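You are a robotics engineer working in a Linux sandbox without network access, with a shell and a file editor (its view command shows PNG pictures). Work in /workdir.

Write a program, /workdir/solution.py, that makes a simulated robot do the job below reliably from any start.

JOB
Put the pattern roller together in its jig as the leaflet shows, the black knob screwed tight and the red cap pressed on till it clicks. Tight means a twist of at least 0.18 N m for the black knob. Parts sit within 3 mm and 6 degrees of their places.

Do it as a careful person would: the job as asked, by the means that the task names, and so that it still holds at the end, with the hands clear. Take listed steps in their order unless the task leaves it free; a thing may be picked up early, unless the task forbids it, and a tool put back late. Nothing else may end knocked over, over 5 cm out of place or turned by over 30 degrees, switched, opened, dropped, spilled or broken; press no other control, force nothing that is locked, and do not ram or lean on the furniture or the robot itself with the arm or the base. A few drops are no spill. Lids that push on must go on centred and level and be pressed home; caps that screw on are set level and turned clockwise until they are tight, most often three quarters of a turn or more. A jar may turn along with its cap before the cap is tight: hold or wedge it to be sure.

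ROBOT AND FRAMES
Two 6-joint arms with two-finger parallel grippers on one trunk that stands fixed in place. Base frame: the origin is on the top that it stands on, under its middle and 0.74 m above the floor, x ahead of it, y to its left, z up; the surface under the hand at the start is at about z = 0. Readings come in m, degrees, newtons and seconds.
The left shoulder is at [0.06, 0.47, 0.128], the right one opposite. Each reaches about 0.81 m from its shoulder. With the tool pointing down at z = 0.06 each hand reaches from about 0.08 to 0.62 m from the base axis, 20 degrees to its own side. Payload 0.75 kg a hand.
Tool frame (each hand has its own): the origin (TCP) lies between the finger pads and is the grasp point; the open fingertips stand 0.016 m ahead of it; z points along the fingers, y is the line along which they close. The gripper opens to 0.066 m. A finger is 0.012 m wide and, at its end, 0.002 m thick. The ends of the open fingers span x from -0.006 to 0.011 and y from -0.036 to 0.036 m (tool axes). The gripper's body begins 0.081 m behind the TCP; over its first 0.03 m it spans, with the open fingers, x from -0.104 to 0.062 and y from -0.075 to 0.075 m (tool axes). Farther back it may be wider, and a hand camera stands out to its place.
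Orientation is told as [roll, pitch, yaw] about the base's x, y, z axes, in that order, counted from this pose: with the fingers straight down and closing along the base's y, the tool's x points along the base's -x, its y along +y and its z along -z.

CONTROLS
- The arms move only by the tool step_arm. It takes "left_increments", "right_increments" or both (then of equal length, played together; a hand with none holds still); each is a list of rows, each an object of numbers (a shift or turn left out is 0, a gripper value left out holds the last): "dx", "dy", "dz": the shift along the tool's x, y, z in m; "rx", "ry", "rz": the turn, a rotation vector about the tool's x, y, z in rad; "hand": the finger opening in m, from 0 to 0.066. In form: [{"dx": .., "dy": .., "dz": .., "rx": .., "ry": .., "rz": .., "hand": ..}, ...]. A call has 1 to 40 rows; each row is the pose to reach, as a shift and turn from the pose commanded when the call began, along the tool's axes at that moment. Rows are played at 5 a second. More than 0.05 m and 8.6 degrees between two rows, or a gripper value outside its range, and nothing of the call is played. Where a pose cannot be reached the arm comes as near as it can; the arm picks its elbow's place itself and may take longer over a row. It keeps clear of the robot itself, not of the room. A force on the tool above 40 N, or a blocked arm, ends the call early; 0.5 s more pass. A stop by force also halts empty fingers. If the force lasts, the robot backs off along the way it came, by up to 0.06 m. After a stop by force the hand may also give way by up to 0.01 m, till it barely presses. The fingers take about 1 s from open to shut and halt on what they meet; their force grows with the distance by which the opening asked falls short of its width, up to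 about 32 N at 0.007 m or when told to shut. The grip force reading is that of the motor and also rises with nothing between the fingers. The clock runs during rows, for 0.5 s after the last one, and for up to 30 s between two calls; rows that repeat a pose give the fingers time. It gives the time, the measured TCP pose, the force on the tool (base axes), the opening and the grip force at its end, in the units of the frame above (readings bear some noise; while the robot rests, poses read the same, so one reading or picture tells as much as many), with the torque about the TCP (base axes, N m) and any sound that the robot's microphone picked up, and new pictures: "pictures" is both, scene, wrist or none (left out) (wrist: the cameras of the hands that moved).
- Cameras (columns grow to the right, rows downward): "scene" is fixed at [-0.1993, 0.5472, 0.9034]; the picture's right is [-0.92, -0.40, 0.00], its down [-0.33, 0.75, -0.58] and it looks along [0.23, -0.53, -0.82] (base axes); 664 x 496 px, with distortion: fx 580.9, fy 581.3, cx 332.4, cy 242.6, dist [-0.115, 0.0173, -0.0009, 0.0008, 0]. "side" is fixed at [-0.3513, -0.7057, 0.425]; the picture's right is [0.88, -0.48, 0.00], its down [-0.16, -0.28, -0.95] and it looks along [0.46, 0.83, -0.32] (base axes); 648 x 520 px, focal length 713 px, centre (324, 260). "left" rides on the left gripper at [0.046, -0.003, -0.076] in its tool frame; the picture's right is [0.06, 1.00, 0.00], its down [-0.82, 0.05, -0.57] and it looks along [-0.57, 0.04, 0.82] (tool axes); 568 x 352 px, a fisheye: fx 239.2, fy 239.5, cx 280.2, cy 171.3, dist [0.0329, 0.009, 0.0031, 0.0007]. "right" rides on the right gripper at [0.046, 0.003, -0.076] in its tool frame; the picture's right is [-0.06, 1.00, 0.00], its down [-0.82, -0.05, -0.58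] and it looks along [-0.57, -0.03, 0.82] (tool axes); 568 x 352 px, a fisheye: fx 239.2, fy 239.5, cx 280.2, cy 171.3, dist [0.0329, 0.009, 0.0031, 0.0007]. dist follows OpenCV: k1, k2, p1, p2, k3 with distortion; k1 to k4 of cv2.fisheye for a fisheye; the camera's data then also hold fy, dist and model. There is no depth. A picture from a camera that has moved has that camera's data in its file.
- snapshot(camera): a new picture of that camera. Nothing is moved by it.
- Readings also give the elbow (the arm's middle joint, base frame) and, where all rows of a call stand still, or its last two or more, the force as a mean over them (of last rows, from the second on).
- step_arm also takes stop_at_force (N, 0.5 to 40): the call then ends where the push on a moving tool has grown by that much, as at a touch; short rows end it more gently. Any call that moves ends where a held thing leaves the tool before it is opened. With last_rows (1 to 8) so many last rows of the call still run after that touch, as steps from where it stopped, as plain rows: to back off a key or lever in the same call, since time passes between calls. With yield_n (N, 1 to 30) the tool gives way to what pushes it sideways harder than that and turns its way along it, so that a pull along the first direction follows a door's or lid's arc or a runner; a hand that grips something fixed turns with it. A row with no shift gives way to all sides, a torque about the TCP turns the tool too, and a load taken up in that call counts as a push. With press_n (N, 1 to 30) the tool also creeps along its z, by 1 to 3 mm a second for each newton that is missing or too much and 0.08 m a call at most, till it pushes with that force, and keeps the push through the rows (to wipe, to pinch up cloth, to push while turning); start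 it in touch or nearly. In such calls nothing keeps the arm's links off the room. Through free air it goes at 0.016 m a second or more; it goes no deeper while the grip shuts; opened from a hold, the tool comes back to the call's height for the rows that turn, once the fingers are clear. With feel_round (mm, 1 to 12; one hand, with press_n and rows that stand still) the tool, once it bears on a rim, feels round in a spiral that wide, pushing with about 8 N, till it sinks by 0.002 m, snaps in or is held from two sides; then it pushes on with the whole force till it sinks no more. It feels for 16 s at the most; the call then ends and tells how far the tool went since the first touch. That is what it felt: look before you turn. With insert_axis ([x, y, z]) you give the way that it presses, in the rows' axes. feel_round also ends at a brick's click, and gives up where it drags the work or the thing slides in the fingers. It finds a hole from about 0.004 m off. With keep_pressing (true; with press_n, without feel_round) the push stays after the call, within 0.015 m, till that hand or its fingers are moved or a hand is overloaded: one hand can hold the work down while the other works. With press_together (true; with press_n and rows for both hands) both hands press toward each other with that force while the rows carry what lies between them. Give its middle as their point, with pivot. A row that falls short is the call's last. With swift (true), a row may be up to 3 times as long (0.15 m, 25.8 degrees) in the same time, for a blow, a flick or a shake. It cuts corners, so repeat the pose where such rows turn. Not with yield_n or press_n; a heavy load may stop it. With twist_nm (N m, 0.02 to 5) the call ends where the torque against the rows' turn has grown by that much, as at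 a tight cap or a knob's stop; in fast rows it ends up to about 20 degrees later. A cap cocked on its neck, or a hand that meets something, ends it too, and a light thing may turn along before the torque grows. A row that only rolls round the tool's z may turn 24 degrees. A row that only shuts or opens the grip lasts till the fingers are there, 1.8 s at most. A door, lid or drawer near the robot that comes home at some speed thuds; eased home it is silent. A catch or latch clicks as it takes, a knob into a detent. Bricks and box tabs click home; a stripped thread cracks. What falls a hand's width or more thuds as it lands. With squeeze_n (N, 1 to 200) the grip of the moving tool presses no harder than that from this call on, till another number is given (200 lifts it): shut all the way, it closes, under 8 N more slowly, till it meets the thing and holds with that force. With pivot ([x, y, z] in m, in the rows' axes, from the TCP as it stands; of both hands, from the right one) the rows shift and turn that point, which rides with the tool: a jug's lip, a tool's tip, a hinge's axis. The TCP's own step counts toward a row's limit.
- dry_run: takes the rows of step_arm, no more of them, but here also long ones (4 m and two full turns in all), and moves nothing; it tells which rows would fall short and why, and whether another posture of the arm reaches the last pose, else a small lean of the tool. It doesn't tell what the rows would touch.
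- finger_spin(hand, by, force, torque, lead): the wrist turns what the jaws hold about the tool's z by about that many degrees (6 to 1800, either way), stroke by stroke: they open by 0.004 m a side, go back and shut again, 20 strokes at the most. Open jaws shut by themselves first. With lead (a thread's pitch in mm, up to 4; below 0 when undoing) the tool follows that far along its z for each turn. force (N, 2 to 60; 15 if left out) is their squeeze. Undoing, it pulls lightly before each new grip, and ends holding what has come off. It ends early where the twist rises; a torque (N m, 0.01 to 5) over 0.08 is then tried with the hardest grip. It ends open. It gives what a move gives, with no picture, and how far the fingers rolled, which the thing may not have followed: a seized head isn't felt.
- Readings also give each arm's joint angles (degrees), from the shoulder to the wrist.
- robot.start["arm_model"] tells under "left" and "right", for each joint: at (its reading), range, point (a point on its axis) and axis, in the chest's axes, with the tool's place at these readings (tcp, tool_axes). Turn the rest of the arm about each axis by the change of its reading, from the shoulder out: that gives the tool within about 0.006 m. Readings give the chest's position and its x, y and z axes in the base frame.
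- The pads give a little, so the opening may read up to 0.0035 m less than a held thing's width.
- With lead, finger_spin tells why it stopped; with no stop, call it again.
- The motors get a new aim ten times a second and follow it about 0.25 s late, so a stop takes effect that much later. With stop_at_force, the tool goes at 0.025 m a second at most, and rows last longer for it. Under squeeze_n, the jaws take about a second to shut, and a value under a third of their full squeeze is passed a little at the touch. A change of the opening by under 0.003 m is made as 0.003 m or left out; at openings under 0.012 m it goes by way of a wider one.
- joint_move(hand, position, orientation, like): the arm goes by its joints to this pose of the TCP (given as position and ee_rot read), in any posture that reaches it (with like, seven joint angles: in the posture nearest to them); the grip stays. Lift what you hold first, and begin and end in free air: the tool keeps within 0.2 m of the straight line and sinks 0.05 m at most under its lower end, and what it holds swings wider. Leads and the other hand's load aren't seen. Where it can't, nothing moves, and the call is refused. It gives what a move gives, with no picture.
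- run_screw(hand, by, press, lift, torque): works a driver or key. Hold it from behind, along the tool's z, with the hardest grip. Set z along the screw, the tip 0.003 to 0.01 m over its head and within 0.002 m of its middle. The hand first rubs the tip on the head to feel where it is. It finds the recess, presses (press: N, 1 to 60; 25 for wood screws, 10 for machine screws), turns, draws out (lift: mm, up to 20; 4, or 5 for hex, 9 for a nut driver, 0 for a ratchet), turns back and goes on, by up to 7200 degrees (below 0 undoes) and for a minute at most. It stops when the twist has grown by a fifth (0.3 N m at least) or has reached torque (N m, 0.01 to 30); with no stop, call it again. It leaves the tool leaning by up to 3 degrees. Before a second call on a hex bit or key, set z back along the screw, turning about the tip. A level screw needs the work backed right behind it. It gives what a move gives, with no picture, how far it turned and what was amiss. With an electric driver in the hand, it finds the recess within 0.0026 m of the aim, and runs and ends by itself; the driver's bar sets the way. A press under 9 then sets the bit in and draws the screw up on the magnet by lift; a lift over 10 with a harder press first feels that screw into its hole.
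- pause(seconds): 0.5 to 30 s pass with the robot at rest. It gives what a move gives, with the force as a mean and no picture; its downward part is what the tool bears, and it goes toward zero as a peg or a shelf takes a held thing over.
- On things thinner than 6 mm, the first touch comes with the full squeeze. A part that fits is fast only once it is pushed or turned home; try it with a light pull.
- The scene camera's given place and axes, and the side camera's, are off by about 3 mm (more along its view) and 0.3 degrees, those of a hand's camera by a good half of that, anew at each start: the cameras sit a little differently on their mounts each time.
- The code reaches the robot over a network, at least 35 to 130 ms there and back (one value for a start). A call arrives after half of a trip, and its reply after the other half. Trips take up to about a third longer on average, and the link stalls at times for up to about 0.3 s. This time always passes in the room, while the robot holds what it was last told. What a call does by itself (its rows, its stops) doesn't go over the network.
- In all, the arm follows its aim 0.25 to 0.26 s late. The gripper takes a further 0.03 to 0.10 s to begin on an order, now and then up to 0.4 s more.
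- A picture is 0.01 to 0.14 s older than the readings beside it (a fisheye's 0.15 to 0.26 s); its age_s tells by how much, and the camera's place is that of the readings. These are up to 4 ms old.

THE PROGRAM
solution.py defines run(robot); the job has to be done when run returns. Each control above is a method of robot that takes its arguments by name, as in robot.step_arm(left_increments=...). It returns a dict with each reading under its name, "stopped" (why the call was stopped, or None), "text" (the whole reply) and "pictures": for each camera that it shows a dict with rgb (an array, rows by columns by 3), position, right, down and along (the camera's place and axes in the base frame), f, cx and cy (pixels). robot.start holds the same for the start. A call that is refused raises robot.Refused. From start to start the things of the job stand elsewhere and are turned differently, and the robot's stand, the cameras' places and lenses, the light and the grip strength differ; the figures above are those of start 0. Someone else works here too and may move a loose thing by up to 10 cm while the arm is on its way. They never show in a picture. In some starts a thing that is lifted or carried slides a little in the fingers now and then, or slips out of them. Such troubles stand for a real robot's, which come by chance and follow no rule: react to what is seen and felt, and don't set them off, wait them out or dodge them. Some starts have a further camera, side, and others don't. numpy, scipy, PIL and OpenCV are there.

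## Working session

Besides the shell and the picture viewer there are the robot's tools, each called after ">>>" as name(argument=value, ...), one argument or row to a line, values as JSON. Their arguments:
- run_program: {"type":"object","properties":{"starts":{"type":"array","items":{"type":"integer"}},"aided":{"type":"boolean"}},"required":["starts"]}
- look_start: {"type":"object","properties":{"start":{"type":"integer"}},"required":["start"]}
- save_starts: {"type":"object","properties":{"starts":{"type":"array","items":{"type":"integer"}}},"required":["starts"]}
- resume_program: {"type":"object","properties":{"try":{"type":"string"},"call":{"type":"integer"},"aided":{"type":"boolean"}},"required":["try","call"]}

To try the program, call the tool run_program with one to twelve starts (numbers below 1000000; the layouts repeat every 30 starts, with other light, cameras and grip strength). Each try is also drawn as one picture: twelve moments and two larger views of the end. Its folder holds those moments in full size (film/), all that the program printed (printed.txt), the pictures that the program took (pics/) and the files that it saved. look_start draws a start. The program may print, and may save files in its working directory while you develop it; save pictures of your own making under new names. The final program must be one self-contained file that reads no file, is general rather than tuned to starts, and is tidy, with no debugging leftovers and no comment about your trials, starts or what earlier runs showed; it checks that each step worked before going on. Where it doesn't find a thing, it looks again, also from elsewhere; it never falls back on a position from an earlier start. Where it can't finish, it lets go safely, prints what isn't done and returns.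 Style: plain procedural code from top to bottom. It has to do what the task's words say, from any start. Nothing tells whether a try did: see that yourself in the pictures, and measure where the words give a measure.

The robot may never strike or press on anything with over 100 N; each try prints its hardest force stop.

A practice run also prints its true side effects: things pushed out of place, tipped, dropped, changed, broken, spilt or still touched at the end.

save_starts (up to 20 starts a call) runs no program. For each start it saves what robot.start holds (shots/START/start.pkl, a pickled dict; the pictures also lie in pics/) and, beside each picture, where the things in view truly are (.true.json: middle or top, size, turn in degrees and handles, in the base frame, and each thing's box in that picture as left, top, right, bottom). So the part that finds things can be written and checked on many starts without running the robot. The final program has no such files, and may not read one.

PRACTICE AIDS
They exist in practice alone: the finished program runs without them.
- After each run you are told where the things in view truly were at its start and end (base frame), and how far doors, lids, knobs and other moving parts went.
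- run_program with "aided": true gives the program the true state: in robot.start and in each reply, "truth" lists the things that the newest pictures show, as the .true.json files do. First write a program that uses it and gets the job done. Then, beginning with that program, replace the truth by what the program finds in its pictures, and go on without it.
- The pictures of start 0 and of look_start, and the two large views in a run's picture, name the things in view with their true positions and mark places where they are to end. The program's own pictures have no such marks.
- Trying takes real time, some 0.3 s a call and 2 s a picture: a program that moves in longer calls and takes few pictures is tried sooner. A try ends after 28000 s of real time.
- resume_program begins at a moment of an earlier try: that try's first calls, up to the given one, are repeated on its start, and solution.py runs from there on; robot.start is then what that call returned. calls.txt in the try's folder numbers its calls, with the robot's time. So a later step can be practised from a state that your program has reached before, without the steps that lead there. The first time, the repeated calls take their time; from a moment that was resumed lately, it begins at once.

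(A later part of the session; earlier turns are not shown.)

```bash
cd /workdir; ls; wc -l src/*.py; ls runs | tail -5
```

```text
dev
pics
runs
shots
solution.py
src
start0
   50 src/00_head.py
   85 src/10_geometry.py
  103 src/20_shapes.py
   94 src/25_things.py
  191 src/30_vision.py
  220 src/40_belief.py
  236 src/50_motion.py
  142 src/60_plan.py
   73 src/70_find.py
  213 src/80_work.py
   60 src/85_fasten.py
   98 src/90_run.py
 1565 total
030_start4
031_start3
031_start5
031_start6
031_start7
```

```bash
cd /workdir; cat src/00_head.py src/10_geometry.py src/20_shapes.py src/25_things.py
```

```text
"""Puts the pattern roller together in its jig, with both arms and their hand cameras."""
from itertools import product
from types import SimpleNamespace

import cv2
import numpy as np
from scipy.linalg import block_diag
from scipy.spatial.transform import Rotation

MM = 0.001
DEG = np.pi / 180

# Measures of the roller in mm, in the jig's frame. A pin is its place along the frame and the height of its tip.
AXLE, INK_PIN, POST = (57, 119), (17, 109), (-58, 117)
FRAME_TOP = 31
CORE_TOP = 95

# The leaflet: part, arm, place along the frame, height where it meets its pin, height of its seat,
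# and how high above its foot the fingertips take it.
LEAFLET = [
    ('collar', 'left', AXLE[0], AXLE[1], FRAME_TOP, 2.3),
    ('core', 'right', AXLE[0], AXLE[1], 39, 35),
    ('blue ring', 'left', AXLE[0], CORE_TOP, 39, 3.3),
    ('orange ring', 'left', AXLE[0], CORE_TOP, 53, 3.3),
    ('teal ring', 'left', AXLE[0], CORE_TOP, 67, 3.3),
    ('red ring', 'left', AXLE[0], CORE_TOP, 81, 3.3),
    ('collar', 'left', AXLE[0], AXLE[1], CORE_TOP, 2.3),
    ('grip', 'right', POST[0], POST[1], FRAME_TOP, 48),
    ('ink roller', 'right', INK_PIN[0], INK_PIN[1], FRAME_TOP, 46),
    ('side plate', 'right', 0, AXLE[1], 103, -4),
    ('red cap', 'right', AXLE[0], AXLE[1], 109, 4),
    ('knob', 'right', POST[0], POST[1], 115, 4.5),
]

# Heights in m: what a loose part may stand on, and where the foot of a carried part travels.
TABLE, BOARD, BATTENS, JIG_TOP = 0.0, 0.008, 0.016, 0.030
TRAVEL = 0.145
FRONT = 0.29  # m: where the working room ends ahead, and the leaflet on its stand begins

BORNE = 7.0  # N: an upward force that the joints' friction alone does not show
TIGHT = 0.24  # N m: the twist that the knob gets, well over the 0.18 that is asked


class Setback(Exception):
    """A step did not go as it should."""


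TROUBLE = (Setback, np.linalg.LinAlgError)


# ---------------------------------------------------------------- poses and arm kinematics

inv = np.linalg.inv
norm = np.linalg.norm


def turn(vector):
    return cv2.Rodrigues(np.asarray(vector, float))[0]


def pose(position=(0, 0, 0), rotation=np.eye(3)):
    result = np.eye(4)
    result[:3, :3], result[:3, 3] = rotation, position
    return result


def shift(x=0.0, y=0.0, z=0.0, yaw=0.0):
    return pose((x, y, z), turn((0, 0, yaw)))


def motion(step):
    """The pose that a shift and a rotation vector describe."""
    return pose(step[:3], turn(step[3:]))


def step_of(transform):
    return np.r_[transform[:3, 3], Rotation.from_matrix(transform[:3, :3]).as_rotvec()]


def carry(transform, points):
    return np.asarray(points) @ transform[:3, :3].T + transform[:3, 3]


def yaw_of(transform):
    return np.arctan2(transform[1, 0], transform[0, 0])


def upright(transform):
    return shift(*transform[:3, 3], yaw_of(transform))


def wrap(angle, period=2 * np.pi):
    return (angle + period / 2) % period - period / 2


def spread(*sigmas):
    """Covariance of a pose from three deviations in mm and three in degrees."""
    return np.diag(np.square(np.array(sigmas, float) * [MM, MM, MM, DEG, DEG, DEG]))


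def tool_axes(roll, pitch, yaw):
    return Rotation.from_euler('xyz', (roll, pitch, yaw), degrees=True).as_matrix() @ np.diag([-1.0, 1.0, -1.0])


def forward(arm, joints):
    """The tool's pose at these joint angles, and its Jacobian."""
    chain, axes, points = np.eye(4), [], []
    for axis, point, angle in zip(arm.axes, arm.points, joints - arm.zero):
        axes.append(chain[:3, :3] @ axis)
        points.append(carry(chain, point))
        rotation = turn(axis * angle)
        chain = chain @ pose(point - rotation @ point, rotation)
    tool = chain @ arm.tool_at_zero
    return tool, np.vstack([np.cross(axes, tool[:3, 3] - points).T, np.transpose(axes)])


def inverse(arm, target, joints):
    for _ in range(30):
        tool, jacobian = forward(arm, joints)
        error = step_of(pose(target[:3, 3] - tool[:3, 3], target[:3, :3] @ tool[:3, :3].T))
        if norm(error) < 1e-6:
            break
        change = np.linalg.solve(jacobian.T @ jacobian + 1e-6 * np.eye(6), jacobian.T @ error)
        joints = joints + change * min(1, 0.3 / norm(change))
    return joints


def unwound(arm, target, joints):
    """The joints for a pose however far from these, with the wrist bent the usual way."""
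    joints = inverse(arm, target, joints)
    if joints[4] < 0:
        joints = joints * (1, 1, 1, 1, -1, 1) + (0, 0, 0, np.pi, 0, np.pi)
    return inverse(arm, target, wrap(joints))


# ---------------------------------------------------------------- shapes of the things
# A shape is a list of convex solids (to tell what hides what) and a table of short edge pieces:
# point, direction, the normals of the two faces that meet there, whether the crease shows,
# the colour step that is expected across it (zeros where any will do) and by how many pixels it shows inward.

ANY = (0, 0, 0, 0)
BRIGHTER = (0.58, 0.58, 0.58, 0)


def pieces(starts, ends, first, second, crease, contrast, spacing):
    rows = []
    for a, b, one, two in zip(starts, ends, first, second):
        length = norm(b - a)
        count = max(1, int(length / spacing))
        for share in (np.arange(count) + 0.5) / count:
            rows.append(np.r_[a + share * (b - a), (b - a) / length, one, two, crease, contrast])
    return rows


def circle(radius, z, y=0.0):
    angles = np.linspace(0, 2 * np.pi, int(20 + 1.6 * radius), endpoint=False)
    return np.c_[radius * np.cos(angles), y + radius * np.sin(angles), z + 0 * angles] * MM


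def oblong(half_x, half_y, z):
    return np.array([(half_x, half_y, z), (-half_x, half_y, z), (-half_x, -half_y, z), (half_x, -half_y, z)]) * MM


def solid(loops, creases=(-1,), contrast=ANY, spacing=2.5 * MM):
    """A convex solid through outlines that are given from the bottom up."""
    loops, up = np.array(loops), np.tile((0.0, 0.0, 1.0), (len(loops[0]), 1))
    onward = np.roll(loops, -1, 1)
    walls = np.cross(onward[:-1] - loops[:-1], loops[1:] - loops[:-1])
    faces = np.concatenate([[-up], walls / norm(walls, axis=2, keepdims=True), [up]])
    rows = []
    for level, loop in enumerate(loops):
        shows = level - len(loops) in creases
        rows += pieces(loop, onward[level], faces[level], faces[level + 1], shows, contrast, spacing)
        if level and norm(loop[0] - loops[level - 1, 0]) > 3 * MM:
            rows += pieces(loops[level - 1], loop, faces[level], np.roll(faces[level], 1, 0), 0, contrast, spacing)
    anchors = np.concatenate([loops[:1], loops])
    planes = np.c_[faces.reshape(-1, 3), np.sum(faces * anchors, 2).ravel()]
    return SimpleNamespace(edges=np.array(rows), planes=[planes[len(up) - 1:1 - len(up)]])


def lathed(profile, y=0.0, **options):
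    unit = circle(max(radius for radius, _ in profile), 0)
    return solid([unit * radius * MM / unit[0, 0] + (0, y * MM, z * MM) for radius, z in profile], **options)


def hole(loop, contrast=ANY):
    up = np.tile((0.0, 0.0, 1.0), (len(loop), 1))
    return SimpleNamespace(edges=np.array(pieces(np.roll(loop, -1, 0), loop, up, up, 1, contrast, 2.5 * MM)), planes=[])


def pierced(body, loops):
    """A convex body with a chamfered hole through it, whose outlines are given from the bottom up."""
    bore = solid([loop[::-1] for loop in loops], creases=(-2,), spacing=1.8 * MM)
    walls = bore.planes[0][1:-1].reshape(len(loops) - 1, -1, 4)
    return SimpleNamespace(edges=np.vstack([body.edges, bore.edges]),
                           planes=[np.vstack([body.planes[0], side]) for side in walls.transpose(1, 0, 2)])


def joined(*parts):
    return SimpleNamespace(edges=np.vstack([part.edges for part in parts]),
                           planes=[planes for part in parts for planes in part.planes])


def moved(shape, transform):
    turned = (shape.edges[:, 3:12].reshape(-1, 3) @ transform[:3, :3].T).reshape(-1, 9)
    sign = (1, 1, 1, -1)
    return SimpleNamespace(edges=np.c_[carry(transform, shape.edges[:, :3]), turned, shape.edges[:, 12:]],
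                           planes=[planes * sign @ inv(transform) * sign for planes in shape.planes])


def hidden(shape, points, eye, margin):
    """Which points lie behind the shape, grown by the margin, as seen from the eye (all in its frame)."""
    result = np.zeros(len(points), bool)
    for planes in shape.planes:
        height = points @ planes[:, :3].T - planes[:, 3] - margin
        rate = (eye - points) @ planes[:, :3].T
        with np.errstate(divide='ignore', invalid='ignore'):
            crossing = -height / rate
        enter = np.where(rate < 0, crossing, 0).max(1)
        leave = np.where(rate >= 0, crossing, 1).min(1)
        result |= np.maximum(enter, 0) < np.minimum(leave, 1)
    return result


def visible_edges(shape, eye):
    """The edge pieces that show from the eye, each with the direction that leads off its face."""
    edges = shape.edges
    first = np.sum((eye - edges[:, :3]) * edges[:, 6:9], 1) > 0
    second = np.sum((eye - edges[:, :3]) * edges[:, 9:12], 1) > 0
    keep = (first != second) | (first & (edges[:, 12] > 0))
    edges = edges[keep]
    outward = np.where(second[keep, None], np.cross(edges[:, 3:6], edges[:, 9:12]), -np.cross(edges[:, 3:6], edges[:, 6:9]))
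    flipped = np.sum(outward * (edges[:, 6:9] - edges[:, 9:12]), 1) * np.where(second[keep], 1, -1) < -1e-9
    outward[flipped] *= -1
    clear = ~hidden(shape, edges[:, :3], eye, -0.2 * MM)
    return edges[clear, :3], edges[clear, 3:6], outward[clear], edges[clear, 13:]


def pin_shape(y, top):
    pin = lathed([(3, FRAME_TOP), (3, top - 0.8), (2.3, top)], y, creases=(), spacing=3.5 * MM)
    pin.edges = pin.edges[(pin.edges[:, 2] > (FRAME_TOP + 1) * MM) & (pin.edges[:, 2] < (top - 0.1) * MM)]
    return joined(pin, hole(circle(2.3, top, y)[::-1], BRIGHTER))


def jig_shape():
    frame = solid([oblong(18, 75, 30), oblong(18, 75, FRAME_TOP)], contrast=(0.15, 0.45, 0.88, 0.5), spacing=3.5 * MM)
    frame.edges = frame.edges[frame.edges[:, 2] > 30.5 * MM]
    block = solid([oblong(55, 95, 0), oblong(55, 95, 30)], creases=(), contrast=(1.0, 0, -1.2, 0), spacing=6 * MM)
    return joined(frame, block, *(pin_shape(*pin) for pin in (AXLE, INK_PIN, POST)))


def fingers_shape(gap):
    tips = []
    for side in (-1, 1):
        loops = [oblong(16.0, 7.7, -24) + (0.65 * MM, side * (gap / 2 + 11.5 * MM), 0),
                 oblong(4.95, 0.85, 16.2) + (3.75 * MM, side * (gap / 2 + 0.8 * MM), 0)]
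        tips.append(solid(loops, creases=(), contrast=(-0.58, -0.58, -0.58, 0), spacing=1.5 * MM))
        tips[-1].edges = tips[-1].edges[tips[-1].edges[:, 2] > -20 * MM]
    return joined(*tips)


def kind(shape, face, width, height, colour, leeway, period=0, flats=0):
    """A sort of thing: its shape with the origin under its middle, the outlines of its top and that top's colour.

    It fits the same way every period degrees and can be gripped every flats degrees; 0 stands for any angle.
    lean is how many degrees it may be off level about x and y, fallen is how else it may come to rest."""
    return SimpleNamespace(shape=shape, face=face, width=width * MM, height=height * MM, looks=[(colour, leeway)],
                           period=period * DEG, flats=flats * DEG, lean=(0.3, 0.3), standing=None, fallen=None)


def askew_kind(sort):
    """A flat part that rests with one side on something."""
    return SimpleNamespace(**dict(vars(sort), lean=(12, 12)))


def lying_kind(sort, length, colour, leeway):
    """A tall part on its side, along y. standing is the pose of its upright frame, with its top toward -y."""
    width, standing = sort.width / MM, pose((0, sort.height / 2, sort.width / 2), turn((np.pi / 2, 0, 0)))
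    lying = kind(moved(sort.shape, standing), [oblong(width / 2, length / 2, width / 2)], width, width, colour, leeway, 180, 180)
    lying.lean, lying.standing = (9, 0.3), standing
    return lying


def ring_kind(colour):
    body = lathed([(25.3, 0), (25, 13), (24, 14)], creases=(-2,))
    body.edges = body.edges[np.abs(body.edges[:, 2] - 13 * MM) < 0.01 * MM]
    bore = [oblong(half, half, z) for half, z in ((10.75, 0), (9.25, 2), (9.25, 12.8), (10.75, 14))]
    return kind(pierced(body, bore), [circle(25, 14), oblong(9.8, 9.8, 14)], 51, 14, colour, (0.3, 0.22, 0.8), 90)


def round_kind(profile, bore, colour, leeway, *more):
    radius, height = profile[-1]
    face = [circle(radius, height)] + [circle(bore, height)] * (bore > 0)
    shape = joined(lathed(profile, spacing=2 * MM), *(hole(loop, BRIGHTER) for loop in face[1:]), *more)
    return kind(shape, face, 2 * max(radius for radius, _ in profile), height, colour, leeway)


def all_kinds():
    core = [oblong(7.8, 7.8, 56), circle(3.2, 56)]
    plate = [oblong(18, 75, 6)] + [circle(3.75, 6, y) for y, _ in (AXLE, INK_PIN, POST)]
    kinds = {
        'jig': kind(jig_shape(), [oblong(55, 95, 30), oblong(18, 75, 30)], 110, 30, (0.38, -0.25, 0), (0.15, 0.13, 0.6), 360),
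        'blue ring': ring_kind((-0.45, 0.6, -0.5)),
        'orange ring': ring_kind((0.52, -0.58, 0)),
        'teal ring': ring_kind((-1.1, 0, -0.3)),
        'red ring': ring_kind((0.95, 0, -0.2)),
        'collar': round_kind([(11.5, 0), (11.6, 7.4), (11.1, 8)], 4.3, (0.2, -0.7, 0), (0.13, 0.27, 1.0)),
        'core': kind(joined(solid([oblong(9, 9, 0), oblong(9, 9, 54), core[0]]), hole(core[1], BRIGHTER)),
                     core, 18, 56, (0.02, -0.04, 0.4), (0.1, 0.1, 0.4), 90, 90),
        'grip': round_kind([(14, 0), (14, 68), (11, 72)], 3.75, (0.24, -0.34, 0.05), (0.1, 0.13, 0.5)),
        'ink roller': round_kind([(8, 64), (8, 71)], 3.5, (0.02, -0.04, 0.4), (0.1, 0.1, 0.4),
                                 lathed([(13, 7), (13, 64)]), lathed([(8, 0), (8, 7)], creases=())),
        'side plate': kind(joined(solid([oblong(18, 75, 0), plate[0]]), *(hole(loop, BRIGHTER) for loop in plate[1:])),
                           plate, 36, 6, (0, 0, 0.3), (0.12, 0.12, 1.0), 360, 180),
        'red cap': round_kind([(8.55, 0.8), (8.7, 14.2)], 0, (0.8, -0.12, -0.2), (0.3, 0.18, 0.8)),
        'knob': round_kind([(15.7, 5.2), (15.7, 15.7), (14, 18)], 4.1, (0, 0, -0.6), (0.15, 0.15, 0.9)),
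    }
    kinds['ink roller'].width = 26 * MM
    kinds['collar'].looks.append(((0.03, -0.15, 0.55), (0.1, 0.25, 0.25)))  # brass that mirrors a lamp
    for name in ('blue ring', 'orange ring', 'teal ring', 'red ring', 'side plate', 'knob'):
        kinds[name].fallen = askew_kind(kinds[name])
    kinds['core'].fallen = lying_kind(kinds['core'], 56, (0.02, -0.04, 0.4), (0.1, 0.1, 0.4))
    kinds['grip'].fallen = lying_kind(kinds['grip'], 70, (0.26, -0.38, -0.1), (0.1, 0.13, 0.5))
    kinds['ink roller'].fallen = lying_kind(kinds['ink roller'], 57, (-0.08, 0.3, -0.8), (0.12, 0.15, 0.6))
    return kinds


KINDS = all_kinds()
HOLD = shift(3.75 * MM, 0, 16 * MM)  # the point of the tool where the fingertips bear on a part
CORNER = np.array([-1.2, 0, 16.2]) * MM  # the corner of the fingertips that is lowest when they lean toward the camera's side
```

```bash
cd /workdir; cat src/30_vision.py src/40_belief.py
```

```text
# ---------------------------------------------------------------- fitting shapes to pictures

EDGE_NOISE = 0.4
EDGE_COUNT = 40


def project(lens, points):
    """Pixels of points that are given in the frame of a fisheye camera."""
    radius = np.hypot(points[..., 0], points[..., 1]) + 1e-12
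    angle = np.arctan2(radius, points[..., 2])
    scale = angle * np.polyval([*lens['dist'][::-1], 1], angle ** 2) / radius
    return points[..., :2] * scale[..., None] * (lens['f'], lens['fy']) + (lens['cx'], lens['cy'])


def sample(image, pixels, border=cv2.BORDER_REPLICATE):
    pixels = np.float32(pixels)
    return cv2.remap(image, pixels[..., 0], pixels[..., 1], cv2.INTER_LINEAR, borderMode=border)


def edge_profiles(view, shape, placed, reach, screens):
    """Edge strength across every visible piece of a shape, and how each piece moves with the shape's pose."""
    points, along, outward, contrast = visible_edges(shape, inv(placed)[:3, 3])
    seen = carry(placed, points)
    pixels = project(view.lens, seen)
    keep = sample(view.clear, pixels[None], cv2.BORDER_CONSTANT)[0] > 0.99 if len(pixels) else np.zeros(0, bool)
    for other, where in screens:
        keep &= ~hidden(other, carry(inv(where), seen), inv(where)[:3, 3], 0.8 * MM)
    if keep.sum() < 8:
        return None
    points, along, outward, contrast, pixels = points[keep], along[keep], outward[keep], contrast[keep], pixels[keep]
    slopes = np.stack([project(view.lens, carry(placed, points + 1e-5 * axis)) - pixels for axis in np.eye(3)], 2) / 1e-5
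    tangent = np.einsum('nij,nj->ni', slopes, along)
    tangent /= norm(tangent, axis=1, keepdims=True) + 1e-9
    normal = tangent[:, ::-1] * (1, -1)
    normal *= np.sign(np.einsum('ni,nij,nj->n', normal, slopes, outward))[:, None]
    gradient = np.einsum('ni,nij->nj', normal, slopes)
    pixels, contrast = pixels - contrast[:, 3:] * normal, contrast[:, :3]
    offsets = np.arange(-reach - 1, reach + 1.1, 0.5)
    line = pixels[:, None] + offsets[:, None] * normal[:, None]
    colours = np.mean([sample(view.image, line + aside * tangent[:, None]) for aside in (-1.2, 0, 1.2)], 0)
    change = colours[:, :-2] - colours[:, 2:]
    strength = np.where(contrast.any(1)[:, None], np.einsum('nmc,nc->nm', change, contrast), norm(change, axis=2))
    padded = np.pad(colours.mean(2), ((0, 0), (1, 1)), 'edge')
    peak = (strength[:, 1:-1] >= strength[:, :-2]) & (strength[:, 1:-1] > strength[:, 2:])
    bend = strength[:, :-2] - 2 * strength[:, 1:-1] + strength[:, 2:]
    place = offsets[2:-2] + 0.25 * (strength[:, :-2] - strength[:, 2:]) / np.minimum(bend, -1e-6) * peak
    relative = (strength[:, 1:-1] - 2.5) / (padded[:, 3:-3] + 40)
    weight = peak * np.sqrt(np.clip(relative / 0.25, 0, 1)) * sample(view.clear, line[:, 2:-2], cv2.BORDER_CONSTANT)
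    return SimpleNamespace(place=place, weight=weight, jacobian=np.c_[gradient, np.cross(points, gradient)],
                           points=points, pixels=pixels, normal=normal)


def fit(view, shape, guess, covariance, screens=()):
    """The pose of a shape in the camera's frame: a search within the covariance, then least squares.

    Gives the pose, the information that the picture holds on it, and the share of its edges that were found."""
    random = np.random.default_rng(0)
    root, stiffness, placed = np.linalg.cholesky(covariance), inv(covariance), guess
    lost = SimpleNamespace(pose=guess, information=np.zeros((6, 6)), share=0.0, count=0)
    edges = edge_profiles(view, shape, placed, 2, screens)
    if edges is None:
        return lost
    doubt = np.sqrt(np.mean(np.sum((edges.jacobian @ root) ** 2, 1)))
    while doubt > 0.6:
        reach = int(min(3 * doubt + 3, 40))
        edges = edge_profiles(view, shape, placed, reach, screens)
        if edges is None:
            return lost
        grid = np.arange(-reach, reach + 0.1, 0.5)
        blur = max(0.7, doubt / 3.5)
        score = (edges.weight[:, :, None] * np.exp(-0.5 * ((grid[:, None] - grid) / blur) ** 2)).max(1)
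        steps = np.r_[np.zeros((1, 6)), random.normal(size=(2500, 6)) @ root.T]
        index = np.clip(np.rint(2 * (steps @ edges.jacobian.T + reach)).astype(int), 0, len(grid) - 1)
        strayed = steps + step_of(inv(guess) @ placed)
        merit = 40 * score[np.arange(len(score)), index].mean(1) - 0.5 * np.sum(strayed @ stiffness * strayed, 1)
        placed = placed @ motion(steps[merit.argmax()])
        known = edges.jacobian.T @ edges.jacobian / len(score)
        root = np.linalg.cholesky(inv(inv(root @ root.T) + known / (0.35 * doubt) ** 2))
        doubt = np.sqrt(np.mean(np.sum((edges.jacobian @ root) ** 2, 1)))
    for width in (1.5, 1.1, 0.8, 0.6, 0.6):
        edges = edge_profiles(view, shape, placed, 4, screens)
        if edges is None:
            return lost
        rows = np.arange(len(edges.place))
        best = (edges.weight * np.exp(-0.5 * (edges.place / (1.5 * width)) ** 2)).argmax(1)
        miss, found = edges.place[rows, best], edges.weight[rows, best]
        weight = found / (1 + (miss / width) ** 2) ** 2
        weight = weight / (EDGE_NOISE ** 2 * max(1, weight.sum() / EDGE_COUNT))
        information = edges.jacobian.T * weight @ edges.jacobian
        pull = edges.jacobian.T @ (weight * miss) - stiffness @ step_of(inv(guess) @ placed)
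        placed = placed @ motion(np.linalg.solve(information + stiffness, pull))
    good = (np.abs(miss) < 1.0) & (found > 0.25)
    return SimpleNamespace(pose=placed, information=information, share=good.mean(), count=int(good.sum()),
                           edges=edges, miss=miss, found=found)


def clear_part(lens, mount, gap):
    """1 where a hand's picture shows the room, 0 on the fingers and outside the lens's circle."""
    wedge = [(9, 0, 16), (-1, 0, 16), (9, 2, 16), (-1, 2, 16), (-27, 7, -58), (22, 7, -58), (21, 27, -46), (-22, 27, -46)]
    root = [(-27, 7, -58), (25, 8, -44), (26, 22, -46), (25, 27, -55), (20, 30, -72), (-27, 30, -72), (20, 8, -72)]
    clear = np.zeros(lens['rgb'].shape[:2], np.float32)
    cv2.circle(clear, (int(lens['cx']), int(lens['cy'])), 276, 1.0, -1)
    clear[[0, 1, -2, -1]] = 0
    fingers = np.zeros(clear.shape, np.uint8)
    shares = np.linspace(0, 1, 6)[:, None, None, None]
    for side in (-1, 1):
        for corners in (wedge, root):
            corners = (np.array(corners) * MM + (0, gap / 2, 0)) * (1, side, 1)
            points = (shares * corners[:, None] + (1 - shares) * corners).reshape(-1, 3)
            pixels = np.rint(project(lens, carry(inv(mount), points))).astype(np.int32)
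            cv2.fillConvexPoly(fingers, cv2.convexHull(pixels), 1)
    return clear * (1 - cv2.dilate(fingers, np.ones((7, 7))))


def view_of(lens, mount, gap):
    """A picture, and its tones: log red over green, log blue over green and log brightness, with grey at zero."""
    image = cv2.GaussianBlur(np.float32(lens['rgb']), (0, 0), 0.6)
    clear = clear_part(lens, mount, gap)
    logs = np.log(cv2.GaussianBlur(image, (0, 0), 0.8) + 10)
    tones = np.dstack([logs[..., 0] - logs[..., 1], logs[..., 2] - logs[..., 1], logs.mean(2)])
    shown = tones[(clear > 0) & (tones[..., 2] > 4)]
    grey = shown[norm(shown[:, :2], axis=1) < 0.17]
    tones -= np.median(grey, 0) if len(grey) > 500 else np.float32((0, 0, 4.8))
    return SimpleNamespace(lens=lens, image=image, clear=clear, tones=tones)


def likeness(tones, sort):
    misses = [np.sum(((tones - colour) / leeway) ** 2, -1) for colour, leeway in sort.looks]
    return np.exp(-0.5 * np.min(misses, 0)).astype(np.float32)


def directions(image):
    """The edges of a picture as doubled angles, so that both of their senses count alike."""
    slope_x, slope_y = (np.atleast_3d(cv2.Sobel(image, cv2.CV_32F, *order)) / 8 for order in ((1, 0), (0, 1)))
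    return (slope_x ** 2 - slope_y ** 2).sum(2), (2 * slope_x * slope_y).sum(2), (slope_x ** 2 + slope_y ** 2).sum(2)


def candidates(view, camera, sort, middle, reach, count):
    """The likeliest poses of a thing that stands near a point, from the picture redrawn as seen from straight above."""
    size = np.abs(sort.face[0][:, :2]).max()
    cell = max(0.8 * MM, size / 45)
    margin = int(norm(sort.face[0][:, :2], axis=1).max() / cell) + 8
    line = np.arange(-int(reach / cell) - margin, int(reach / cell) + margin + 1) * cell
    ground = np.dstack([*np.meshgrid(line, line), np.full((len(line),) * 2, sort.face[0][0, 2])]) + middle
    pixels = project(view.lens, carry(inv(camera), ground))
    tones, clear = sample(view.tones, pixels), sample(view.clear, pixels, cv2.BORDER_CONSTANT)
    alike = likeness(tones, sort) * clear
    cosine, sine, power = directions(tones)
    cosine, sine = (part * clear / (power + 0.03 ** 2) for part in (cosine, sine))
    yaws = np.arange(0, sort.period or 1e-3, max(5 * DEG, 3.5 * MM / size))
    scores = []
    for yaw in yaws:
        face = np.zeros((2 * margin + 1,) * 2, np.uint8)
        loops = [np.rint(16 * (carry(shift(yaw=yaw), loop)[:, :2] / cell + margin)).astype(np.int32) for loop in sort.face]
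        cv2.fillPoly(face, loops, 1, shift=4)
        around = np.float32(cv2.dilate(face, np.ones((11, 11))) - face)
        face = np.float32(face)
        rim_cosine, rim_sine, rim = directions(cv2.GaussianBlur(face, (0, 0), 0.7))
        outline = cv2.filter2D(cosine, -1, rim_cosine / rim.sum()) + cv2.filter2D(sine, -1, rim_sine / rim.sum())
        scores.append(outline + cv2.filter2D(alike, -1, face / face.sum() - 0.6 * around / around.sum()))
    scores = np.array(scores)[:, margin:-margin, margin:-margin]
    best, line, poses = scores.max(0), line[margin:-margin], []
    for _ in range(count):
        row, column = np.unravel_index(best.argmax(), best.shape)
        if best[row, column] < 0.25:
            break
        poses.append(shift(middle[0] + line[column], middle[1] + line[row], middle[2], yaws[scores[:, row, column].argmax()]))
        cv2.circle(best, (int(column), int(row)), int(sort.width / 2 / cell), 0, -1)
    return poses


def bare_spots(view, camera, xs, ys):
    """Points of a grid on the table that have nothing but plain surface round them, the roomiest first."""
    ground = np.dstack([*np.meshgrid(xs, ys), np.full((len(ys), len(xs)), BOARD / 2)])
    pixels = project(view.lens, carry(inv(camera), ground))
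    plain = (directions(sample(view.tones, pixels))[2] < 0.027 ** 2) & (sample(view.clear, pixels, cv2.BORDER_CONSTANT) > 0.99)
    room = cv2.distanceTransform(np.uint8(np.pad(plain, 1)), cv2.DIST_L2, 5)[1:-1, 1:-1] * (xs[1] - xs[0])
    spots, room = ground[::8, ::8].reshape(-1, 3), room[::8, ::8].ravel()
    return spots[np.argsort(-room)][:np.sum(room > 20 * MM)]


def merit_of(view, sort, result):
    """How well a fit's edges and the colour of its top agree with a sort of thing, from 0 to 1."""
    outer = np.concatenate([sort.face[0] * (share, share, 1) for share in (0.7, 0.8, 0.9)])
    pixels = project(view.lens, carry(result.pose, outer))[None]
    tones = sample(view.tones, pixels)[sample(view.clear, pixels, cv2.BORDER_CONSTANT) > 0.99]
    if result.count < 12 or not len(tones):
        return 0.0
    return result.share * float(likeness(np.median(tones, 0), sort)) ** 0.25


# ---------------------------------------------------------------- where hand, jig and part truly are
# Each arm keeps a Kalman filter of five times six numbers and two more: the offsets of its joint readings, of its
# camera on the mount and of the jig, the error of the present reading, the offset of the part that it is going for,
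# and the lean of its base.

OFFSETS, MOUNT, JIG, READING, PART, LEAN = (slice(first, first + 6) for first in range(0, 36, 6))
JOINTS = [0, 1, 3, 4, 5, 6]


def make_arm(start, side):
    model, lens = start['arm_model'][side], start['pictures'][side]
    chest = pose(start['chest position'], np.transpose(start['chest axes']))
    axes = np.array(model['axis'])[JOINTS] @ chest[:3, :3].T
    tool = chest @ pose(model['tcp'], Rotation.from_matrix(np.transpose(model['tool_axes'])).as_matrix())
    facing = Rotation.from_matrix(np.transpose([lens['right'], lens['down'], lens['along']])).as_matrix()
    zero = np.radians(model['at'])[JOINTS]
    doubt = block_diag(np.diag(np.radians([1.0, 0.6, 0.6, 3.5, 2.2, 3.0]) ** 2), spread(1.7, 1.7, 3.2, 0.25, 0.25, 0.25),
                       np.zeros((18, 18)), np.eye(2) * (0.5 * DEG) ** 2)
    return SimpleNamespace(side=side, sign=1 if side == 'left' else -1, zero=zero, joints=zero, tool_at_zero=tool,
                           axes=axes / norm(axes, axis=1, keepdims=True), limits=np.radians(model['range'])[JOINTS],
                           points=carry(chest, np.array(model['point'])[JOINTS]),
                           mount=inv(tool) @ pose(lens['position'], facing), state=np.zeros(32), doubt=doubt,
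                           jig=None, part=None, load=None, placed=[], around=[])


def renew(arm, block, doubt):
    arm.state[block], arm.doubt[block], arm.doubt[:, block] = 0, 0, 0
    arm.doubt[block, block] = doubt


def take_reading(arm, reply):
    read = pose(reply[arm.side + '_position'], tool_axes(*reply[arm.side + '_ee_rot']))
    joints = inverse(arm, read, np.radians(reply[arm.side + '_joint angles'])[JOINTS])
    travel = norm(joints - arm.joints)
    if travel > 1e-5:
        arm.doubt[OFFSETS, OFFSETS] += np.eye(6) * travel * (0.06 * DEG) ** 2
        renew(arm, READING, spread(0.15, 0.15, 0.2, 0.07, 0.07, 0.07))
    arm.joints, arm.gap = joints, reply[arm.side + '_finger_gap']
    arm.borne = reply[arm.side + '_contact_force'][2] > BORNE


def base_lean(arm, state):
    rotation, foot = turn((*state[LEAN], 0)), arm.points[0] * (1, 1, 0)
    return pose(foot - rotation @ foot, rotation)


def tool_pose(arm, state=None):
    state = arm.state if state is None else state
    return base_lean(arm, state) @ forward(arm, arm.joints + state[OFFSETS])[0] @ motion(state[READING])


def mount_pose(arm, state=None):
    return arm.mount @ motion((arm.state if state is None else state)[MOUNT])


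def camera_pose(arm, state=None):
    return tool_pose(arm, state) @ mount_pose(arm, state)


def jig_pose(arm, state=None):
    return arm.jig @ motion((arm.state if state is None else state)[JIG])


def part_pose(arm, state=None):
    return arm.part @ motion((arm.state if state is None else state)[PART])


def in_camera(arm, pose_of):
    """Turns a function that gives a pose from a state into one that gives it in the camera's frame."""
    return lambda state: inv(camera_pose(arm, state)) @ pose_of(arm, state)


def slopes_of(predict, state):
    back = inv(predict(state))
    return np.transpose([step_of(back @ predict(state + 1e-4 * unit)) for unit in np.eye(len(state))]) / 1e-4


def expected_doubt(arm, predict, own):
    slopes = slopes_of(predict, arm.state)
    return slopes @ arm.doubt @ slopes.T + own


def learn(arm, predict, own, result):
    """Takes a fit into the filter. predict gives the fitted pose from a state, own is the doubt of that."""
    state = arm.state
    for _ in range(3):
        slopes = slopes_of(predict, state)
        before = slopes @ arm.doubt @ slopes.T + own
        gain = arm.doubt @ slopes.T @ inv(before)
        state = arm.state + gain @ (step_of(inv(predict(state)) @ result.pose) + slopes @ (state - arm.state))
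    after = inv(inv(before) + result.information)
    arm.state, arm.doubt = state, arm.doubt - gain @ (before - after) @ gain.T


def track(arm, view, shape, predict, own, screens=(), share=0.6, count=12):
    """Fits a shape where the filter expects it, and learns from it if enough of its edges show there."""
    result = fit(view, shape, predict(arm.state), expected_doubt(arm, predict, own), screens)
    if result.share < share or result.count < count:
        return False
    learn(arm, predict, own, result)
    return True


def learn_mount(arm, view):
    whole = SimpleNamespace(lens=view.lens, image=view.image, clear=np.ones_like(view.clear))
    return track(arm, whole, fingers_shape(arm.gap), lambda state: inv(mount_pose(arm, state)),
                 spread(0.1, 0.1, 0.1, 0.05, 0.05, 0.05), share=0.7)


def screens_of(arm, jig=True, load=True):
    """What may hide something from the hand's camera, as shapes with their poses in the camera's frame."""
    screens = [(arm.load.sort.shape, inv(mount_pose(arm)) @ arm.load.pose)] if load and arm.load else []
    if arm.jig is not None:
        seen = inv(camera_pose(arm)) @ jig_pose(arm)
        screens += [(part.sort.shape, seen @ part.pose) for part in arm.placed] + [(KINDS['jig'].shape, seen)] * jig
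    return screens


def track_jig(arm, view, pushes=(0.2, 6), screens=()):
    """Follows the jig, which may have been pushed by about so many mm."""
    doubt = arm.doubt
    for push in pushes:
        arm.doubt = doubt.copy()
        arm.doubt[JIG, JIG] += spread(push, push, 0, 0, 0, push / 2)
        if track(arm, view, KINDS['jig'].shape, in_camera(arm, jig_pose), spread(0.05, 0.05, 0.1, 0.03, 0.03, 0.03),
                 [*screens_of(arm, jig=False), *screens], share=0.55, count=18):
            return True
    arm.doubt = doubt
    return False


def discover_jig(arm, view, middle, reach):
    """Looks for the jig without knowing where it is, either way round."""
    sort, camera, best = KINDS['jig'], camera_pose(arm), None
    held = [(arm.load.sort.shape, inv(mount_pose(arm)) @ arm.load.pose)] if arm.load else []
    for found in candidates(view, camera, sort, middle, reach, 2):
        for guess in (found, found @ shift(yaw=np.pi)):
            seen = inv(camera) @ guess
            for doubt in (spread(4, 4, 8, 4, 4, 3), spread(2, 2, 4, 3, 3, 1)):
                result = fit(view, sort.shape, seen, doubt, held + [(part.sort.shape, seen @ part.pose) for part in arm.placed])
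                seen = result.pose
            if result.share > 0.65 and result.count > (best.count if best else 70):
                best = result
    if best:
        arm.jig = upright(camera @ best.pose)
        arm.jig[2, 3] = TABLE
        renew(arm, JIG, spread(20, 20, 1, 0.1, 0.1, 6))
        learn(arm, in_camera(arm, jig_pose), spread(0.5, 0.5, 0.5, 0.3, 0.3, 0.3), best)
    return best is not None


def range_doubt(sort, seen):
    """The doubt of a fit along the line of sight, where half a pixel in size makes millimetres."""
    sight = inv(seen)[:3, 3] - (0, 0, sort.height)
    error = np.r_[sight, 0, 0, 0] * norm(sight) / (200 * sort.width)
    return np.outer(error, error)


def locate(arm, view, sort, middle, reach):
    """Things of a sort that are near a point and at about its height."""
    camera, screens, things = camera_pose(arm), screens_of(arm), []
    slack = 2 + max(sort.lean) / 4
    for guess in candidates(view, camera, sort, np.array(middle), reach, 3):
        doubt = spread(slack, slack, slack, *np.hypot(sort.lean, 0.4), 5 if sort.period else 0.01)
        result = fit(view, sort.shape, inv(camera) @ guess, doubt, screens)
        where = camera @ result.pose if max(sort.lean) > 1 else upright(camera @ result.pose)
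        sight = camera[:3, 3] - where[:3, 3]
        where[:3, 3] += sight * max(0.0, TABLE - where[2, 3]) / sight[2]
        things.append(SimpleNamespace(sort=sort, pose=where, fit=result, merit=merit_of(view, sort, result)))
    return things


def follow_part(arm, thing):
    """Takes a thing that was just located into the filter."""
    arm.part, arm.part_sort = thing.pose, thing.sort
    renew(arm, PART, spread(10, 10, 6, *thing.sort.lean, 8 if thing.sort.period else 0.01))
    own = spread(0.3, 0.3, 0.3, 0.3, 0.3, 1) + 4 * range_doubt(thing.sort, thing.fit.pose)
    learn(arm, in_camera(arm, part_pose), own, thing.fit)


def track_part(arm, view):
    predict = in_camera(arm, part_pose)
    own = spread(0.15, 0.15, 0.15, 0.3, 0.3, 0.5) + range_doubt(arm.part_sort, predict(arm.state))
    return track(arm, view, arm.part_sort.shape, predict, own, screens_of(arm), share=0.62 if max(arm.part_sort.lean) > 1 else 0.5)


def rest_part(arm, supports):
    """Tells the filter that the part rests level on the nearest of these heights, if that is nearly what it holds."""
    def errors(state):
        where = part_pose(arm, state)
        return where[2, [3, 0, 1]] - (support, 0, 0)

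    support = min(supports, key=lambda height: abs(height - part_pose(arm)[2, 3]))
    miss = errors(arm.state)
    if abs(miss[0]) < 4.5 * MM and norm(miss[1:]) < (3 if arm.part_sort.standing is None else 7) * DEG:
        slopes = np.transpose([errors(arm.state + 1e-4 * unit) - miss for unit in np.eye(len(arm.state))]) / 1e-4
        gain = arm.doubt @ slopes.T @ inv(slopes @ arm.doubt @ slopes.T + spread(1, 1, 0.4, 0.5, 0.5, 1)[2:5, 2:5])
        arm.state, arm.doubt = arm.state - gain @ miss, arm.doubt - gain @ slopes @ arm.doubt


def see_load(arm, view):
    """Measures how the held part sits between the fingers, where it may have slid down or swung."""
    load, mount = arm.load, mount_pose(arm)
    seen = inv(mount) @ load.pose
    own = 5 * range_doubt(load.sort, seen)
    slopes = slopes_of(lambda step: HOLD @ motion(step) @ inv(HOLD) @ load.pose, np.zeros(6))
    down = np.r_[tool_pose(arm)[2, :3], 0, 0, 0] * 3 * MM
    best = None
    for slide in (spread(0.15, 0.05, 0.15, 0.1, 0.2, 0.1), spread(1, 0.3, 1, 1, 5, 2) + np.outer(down, down)):
        doubt = load.doubt + slopes @ slide @ slopes.T
        doubt[5, 5] += (slide[2, 2] / load.sort.width ** 2) * (load.sort.flats == 0 < load.sort.period)
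        result = fit(view, load.sort.shape, seen, doubt + own, screens_of(arm, load=False))
        if best is None or result.count > best.count * 1.12 + 2:
            best, prior = result, doubt
    if best.share < 0.45 or best.count < 10:
        return False
    gain = prior @ inv(prior + own)
    load.pose = load.pose @ motion(gain @ step_of(inv(seen) @ best.pose))
    load.doubt = prior - gain @ (prior + own - inv(inv(prior + own) + best.information)) @ gain.T
    return True
```

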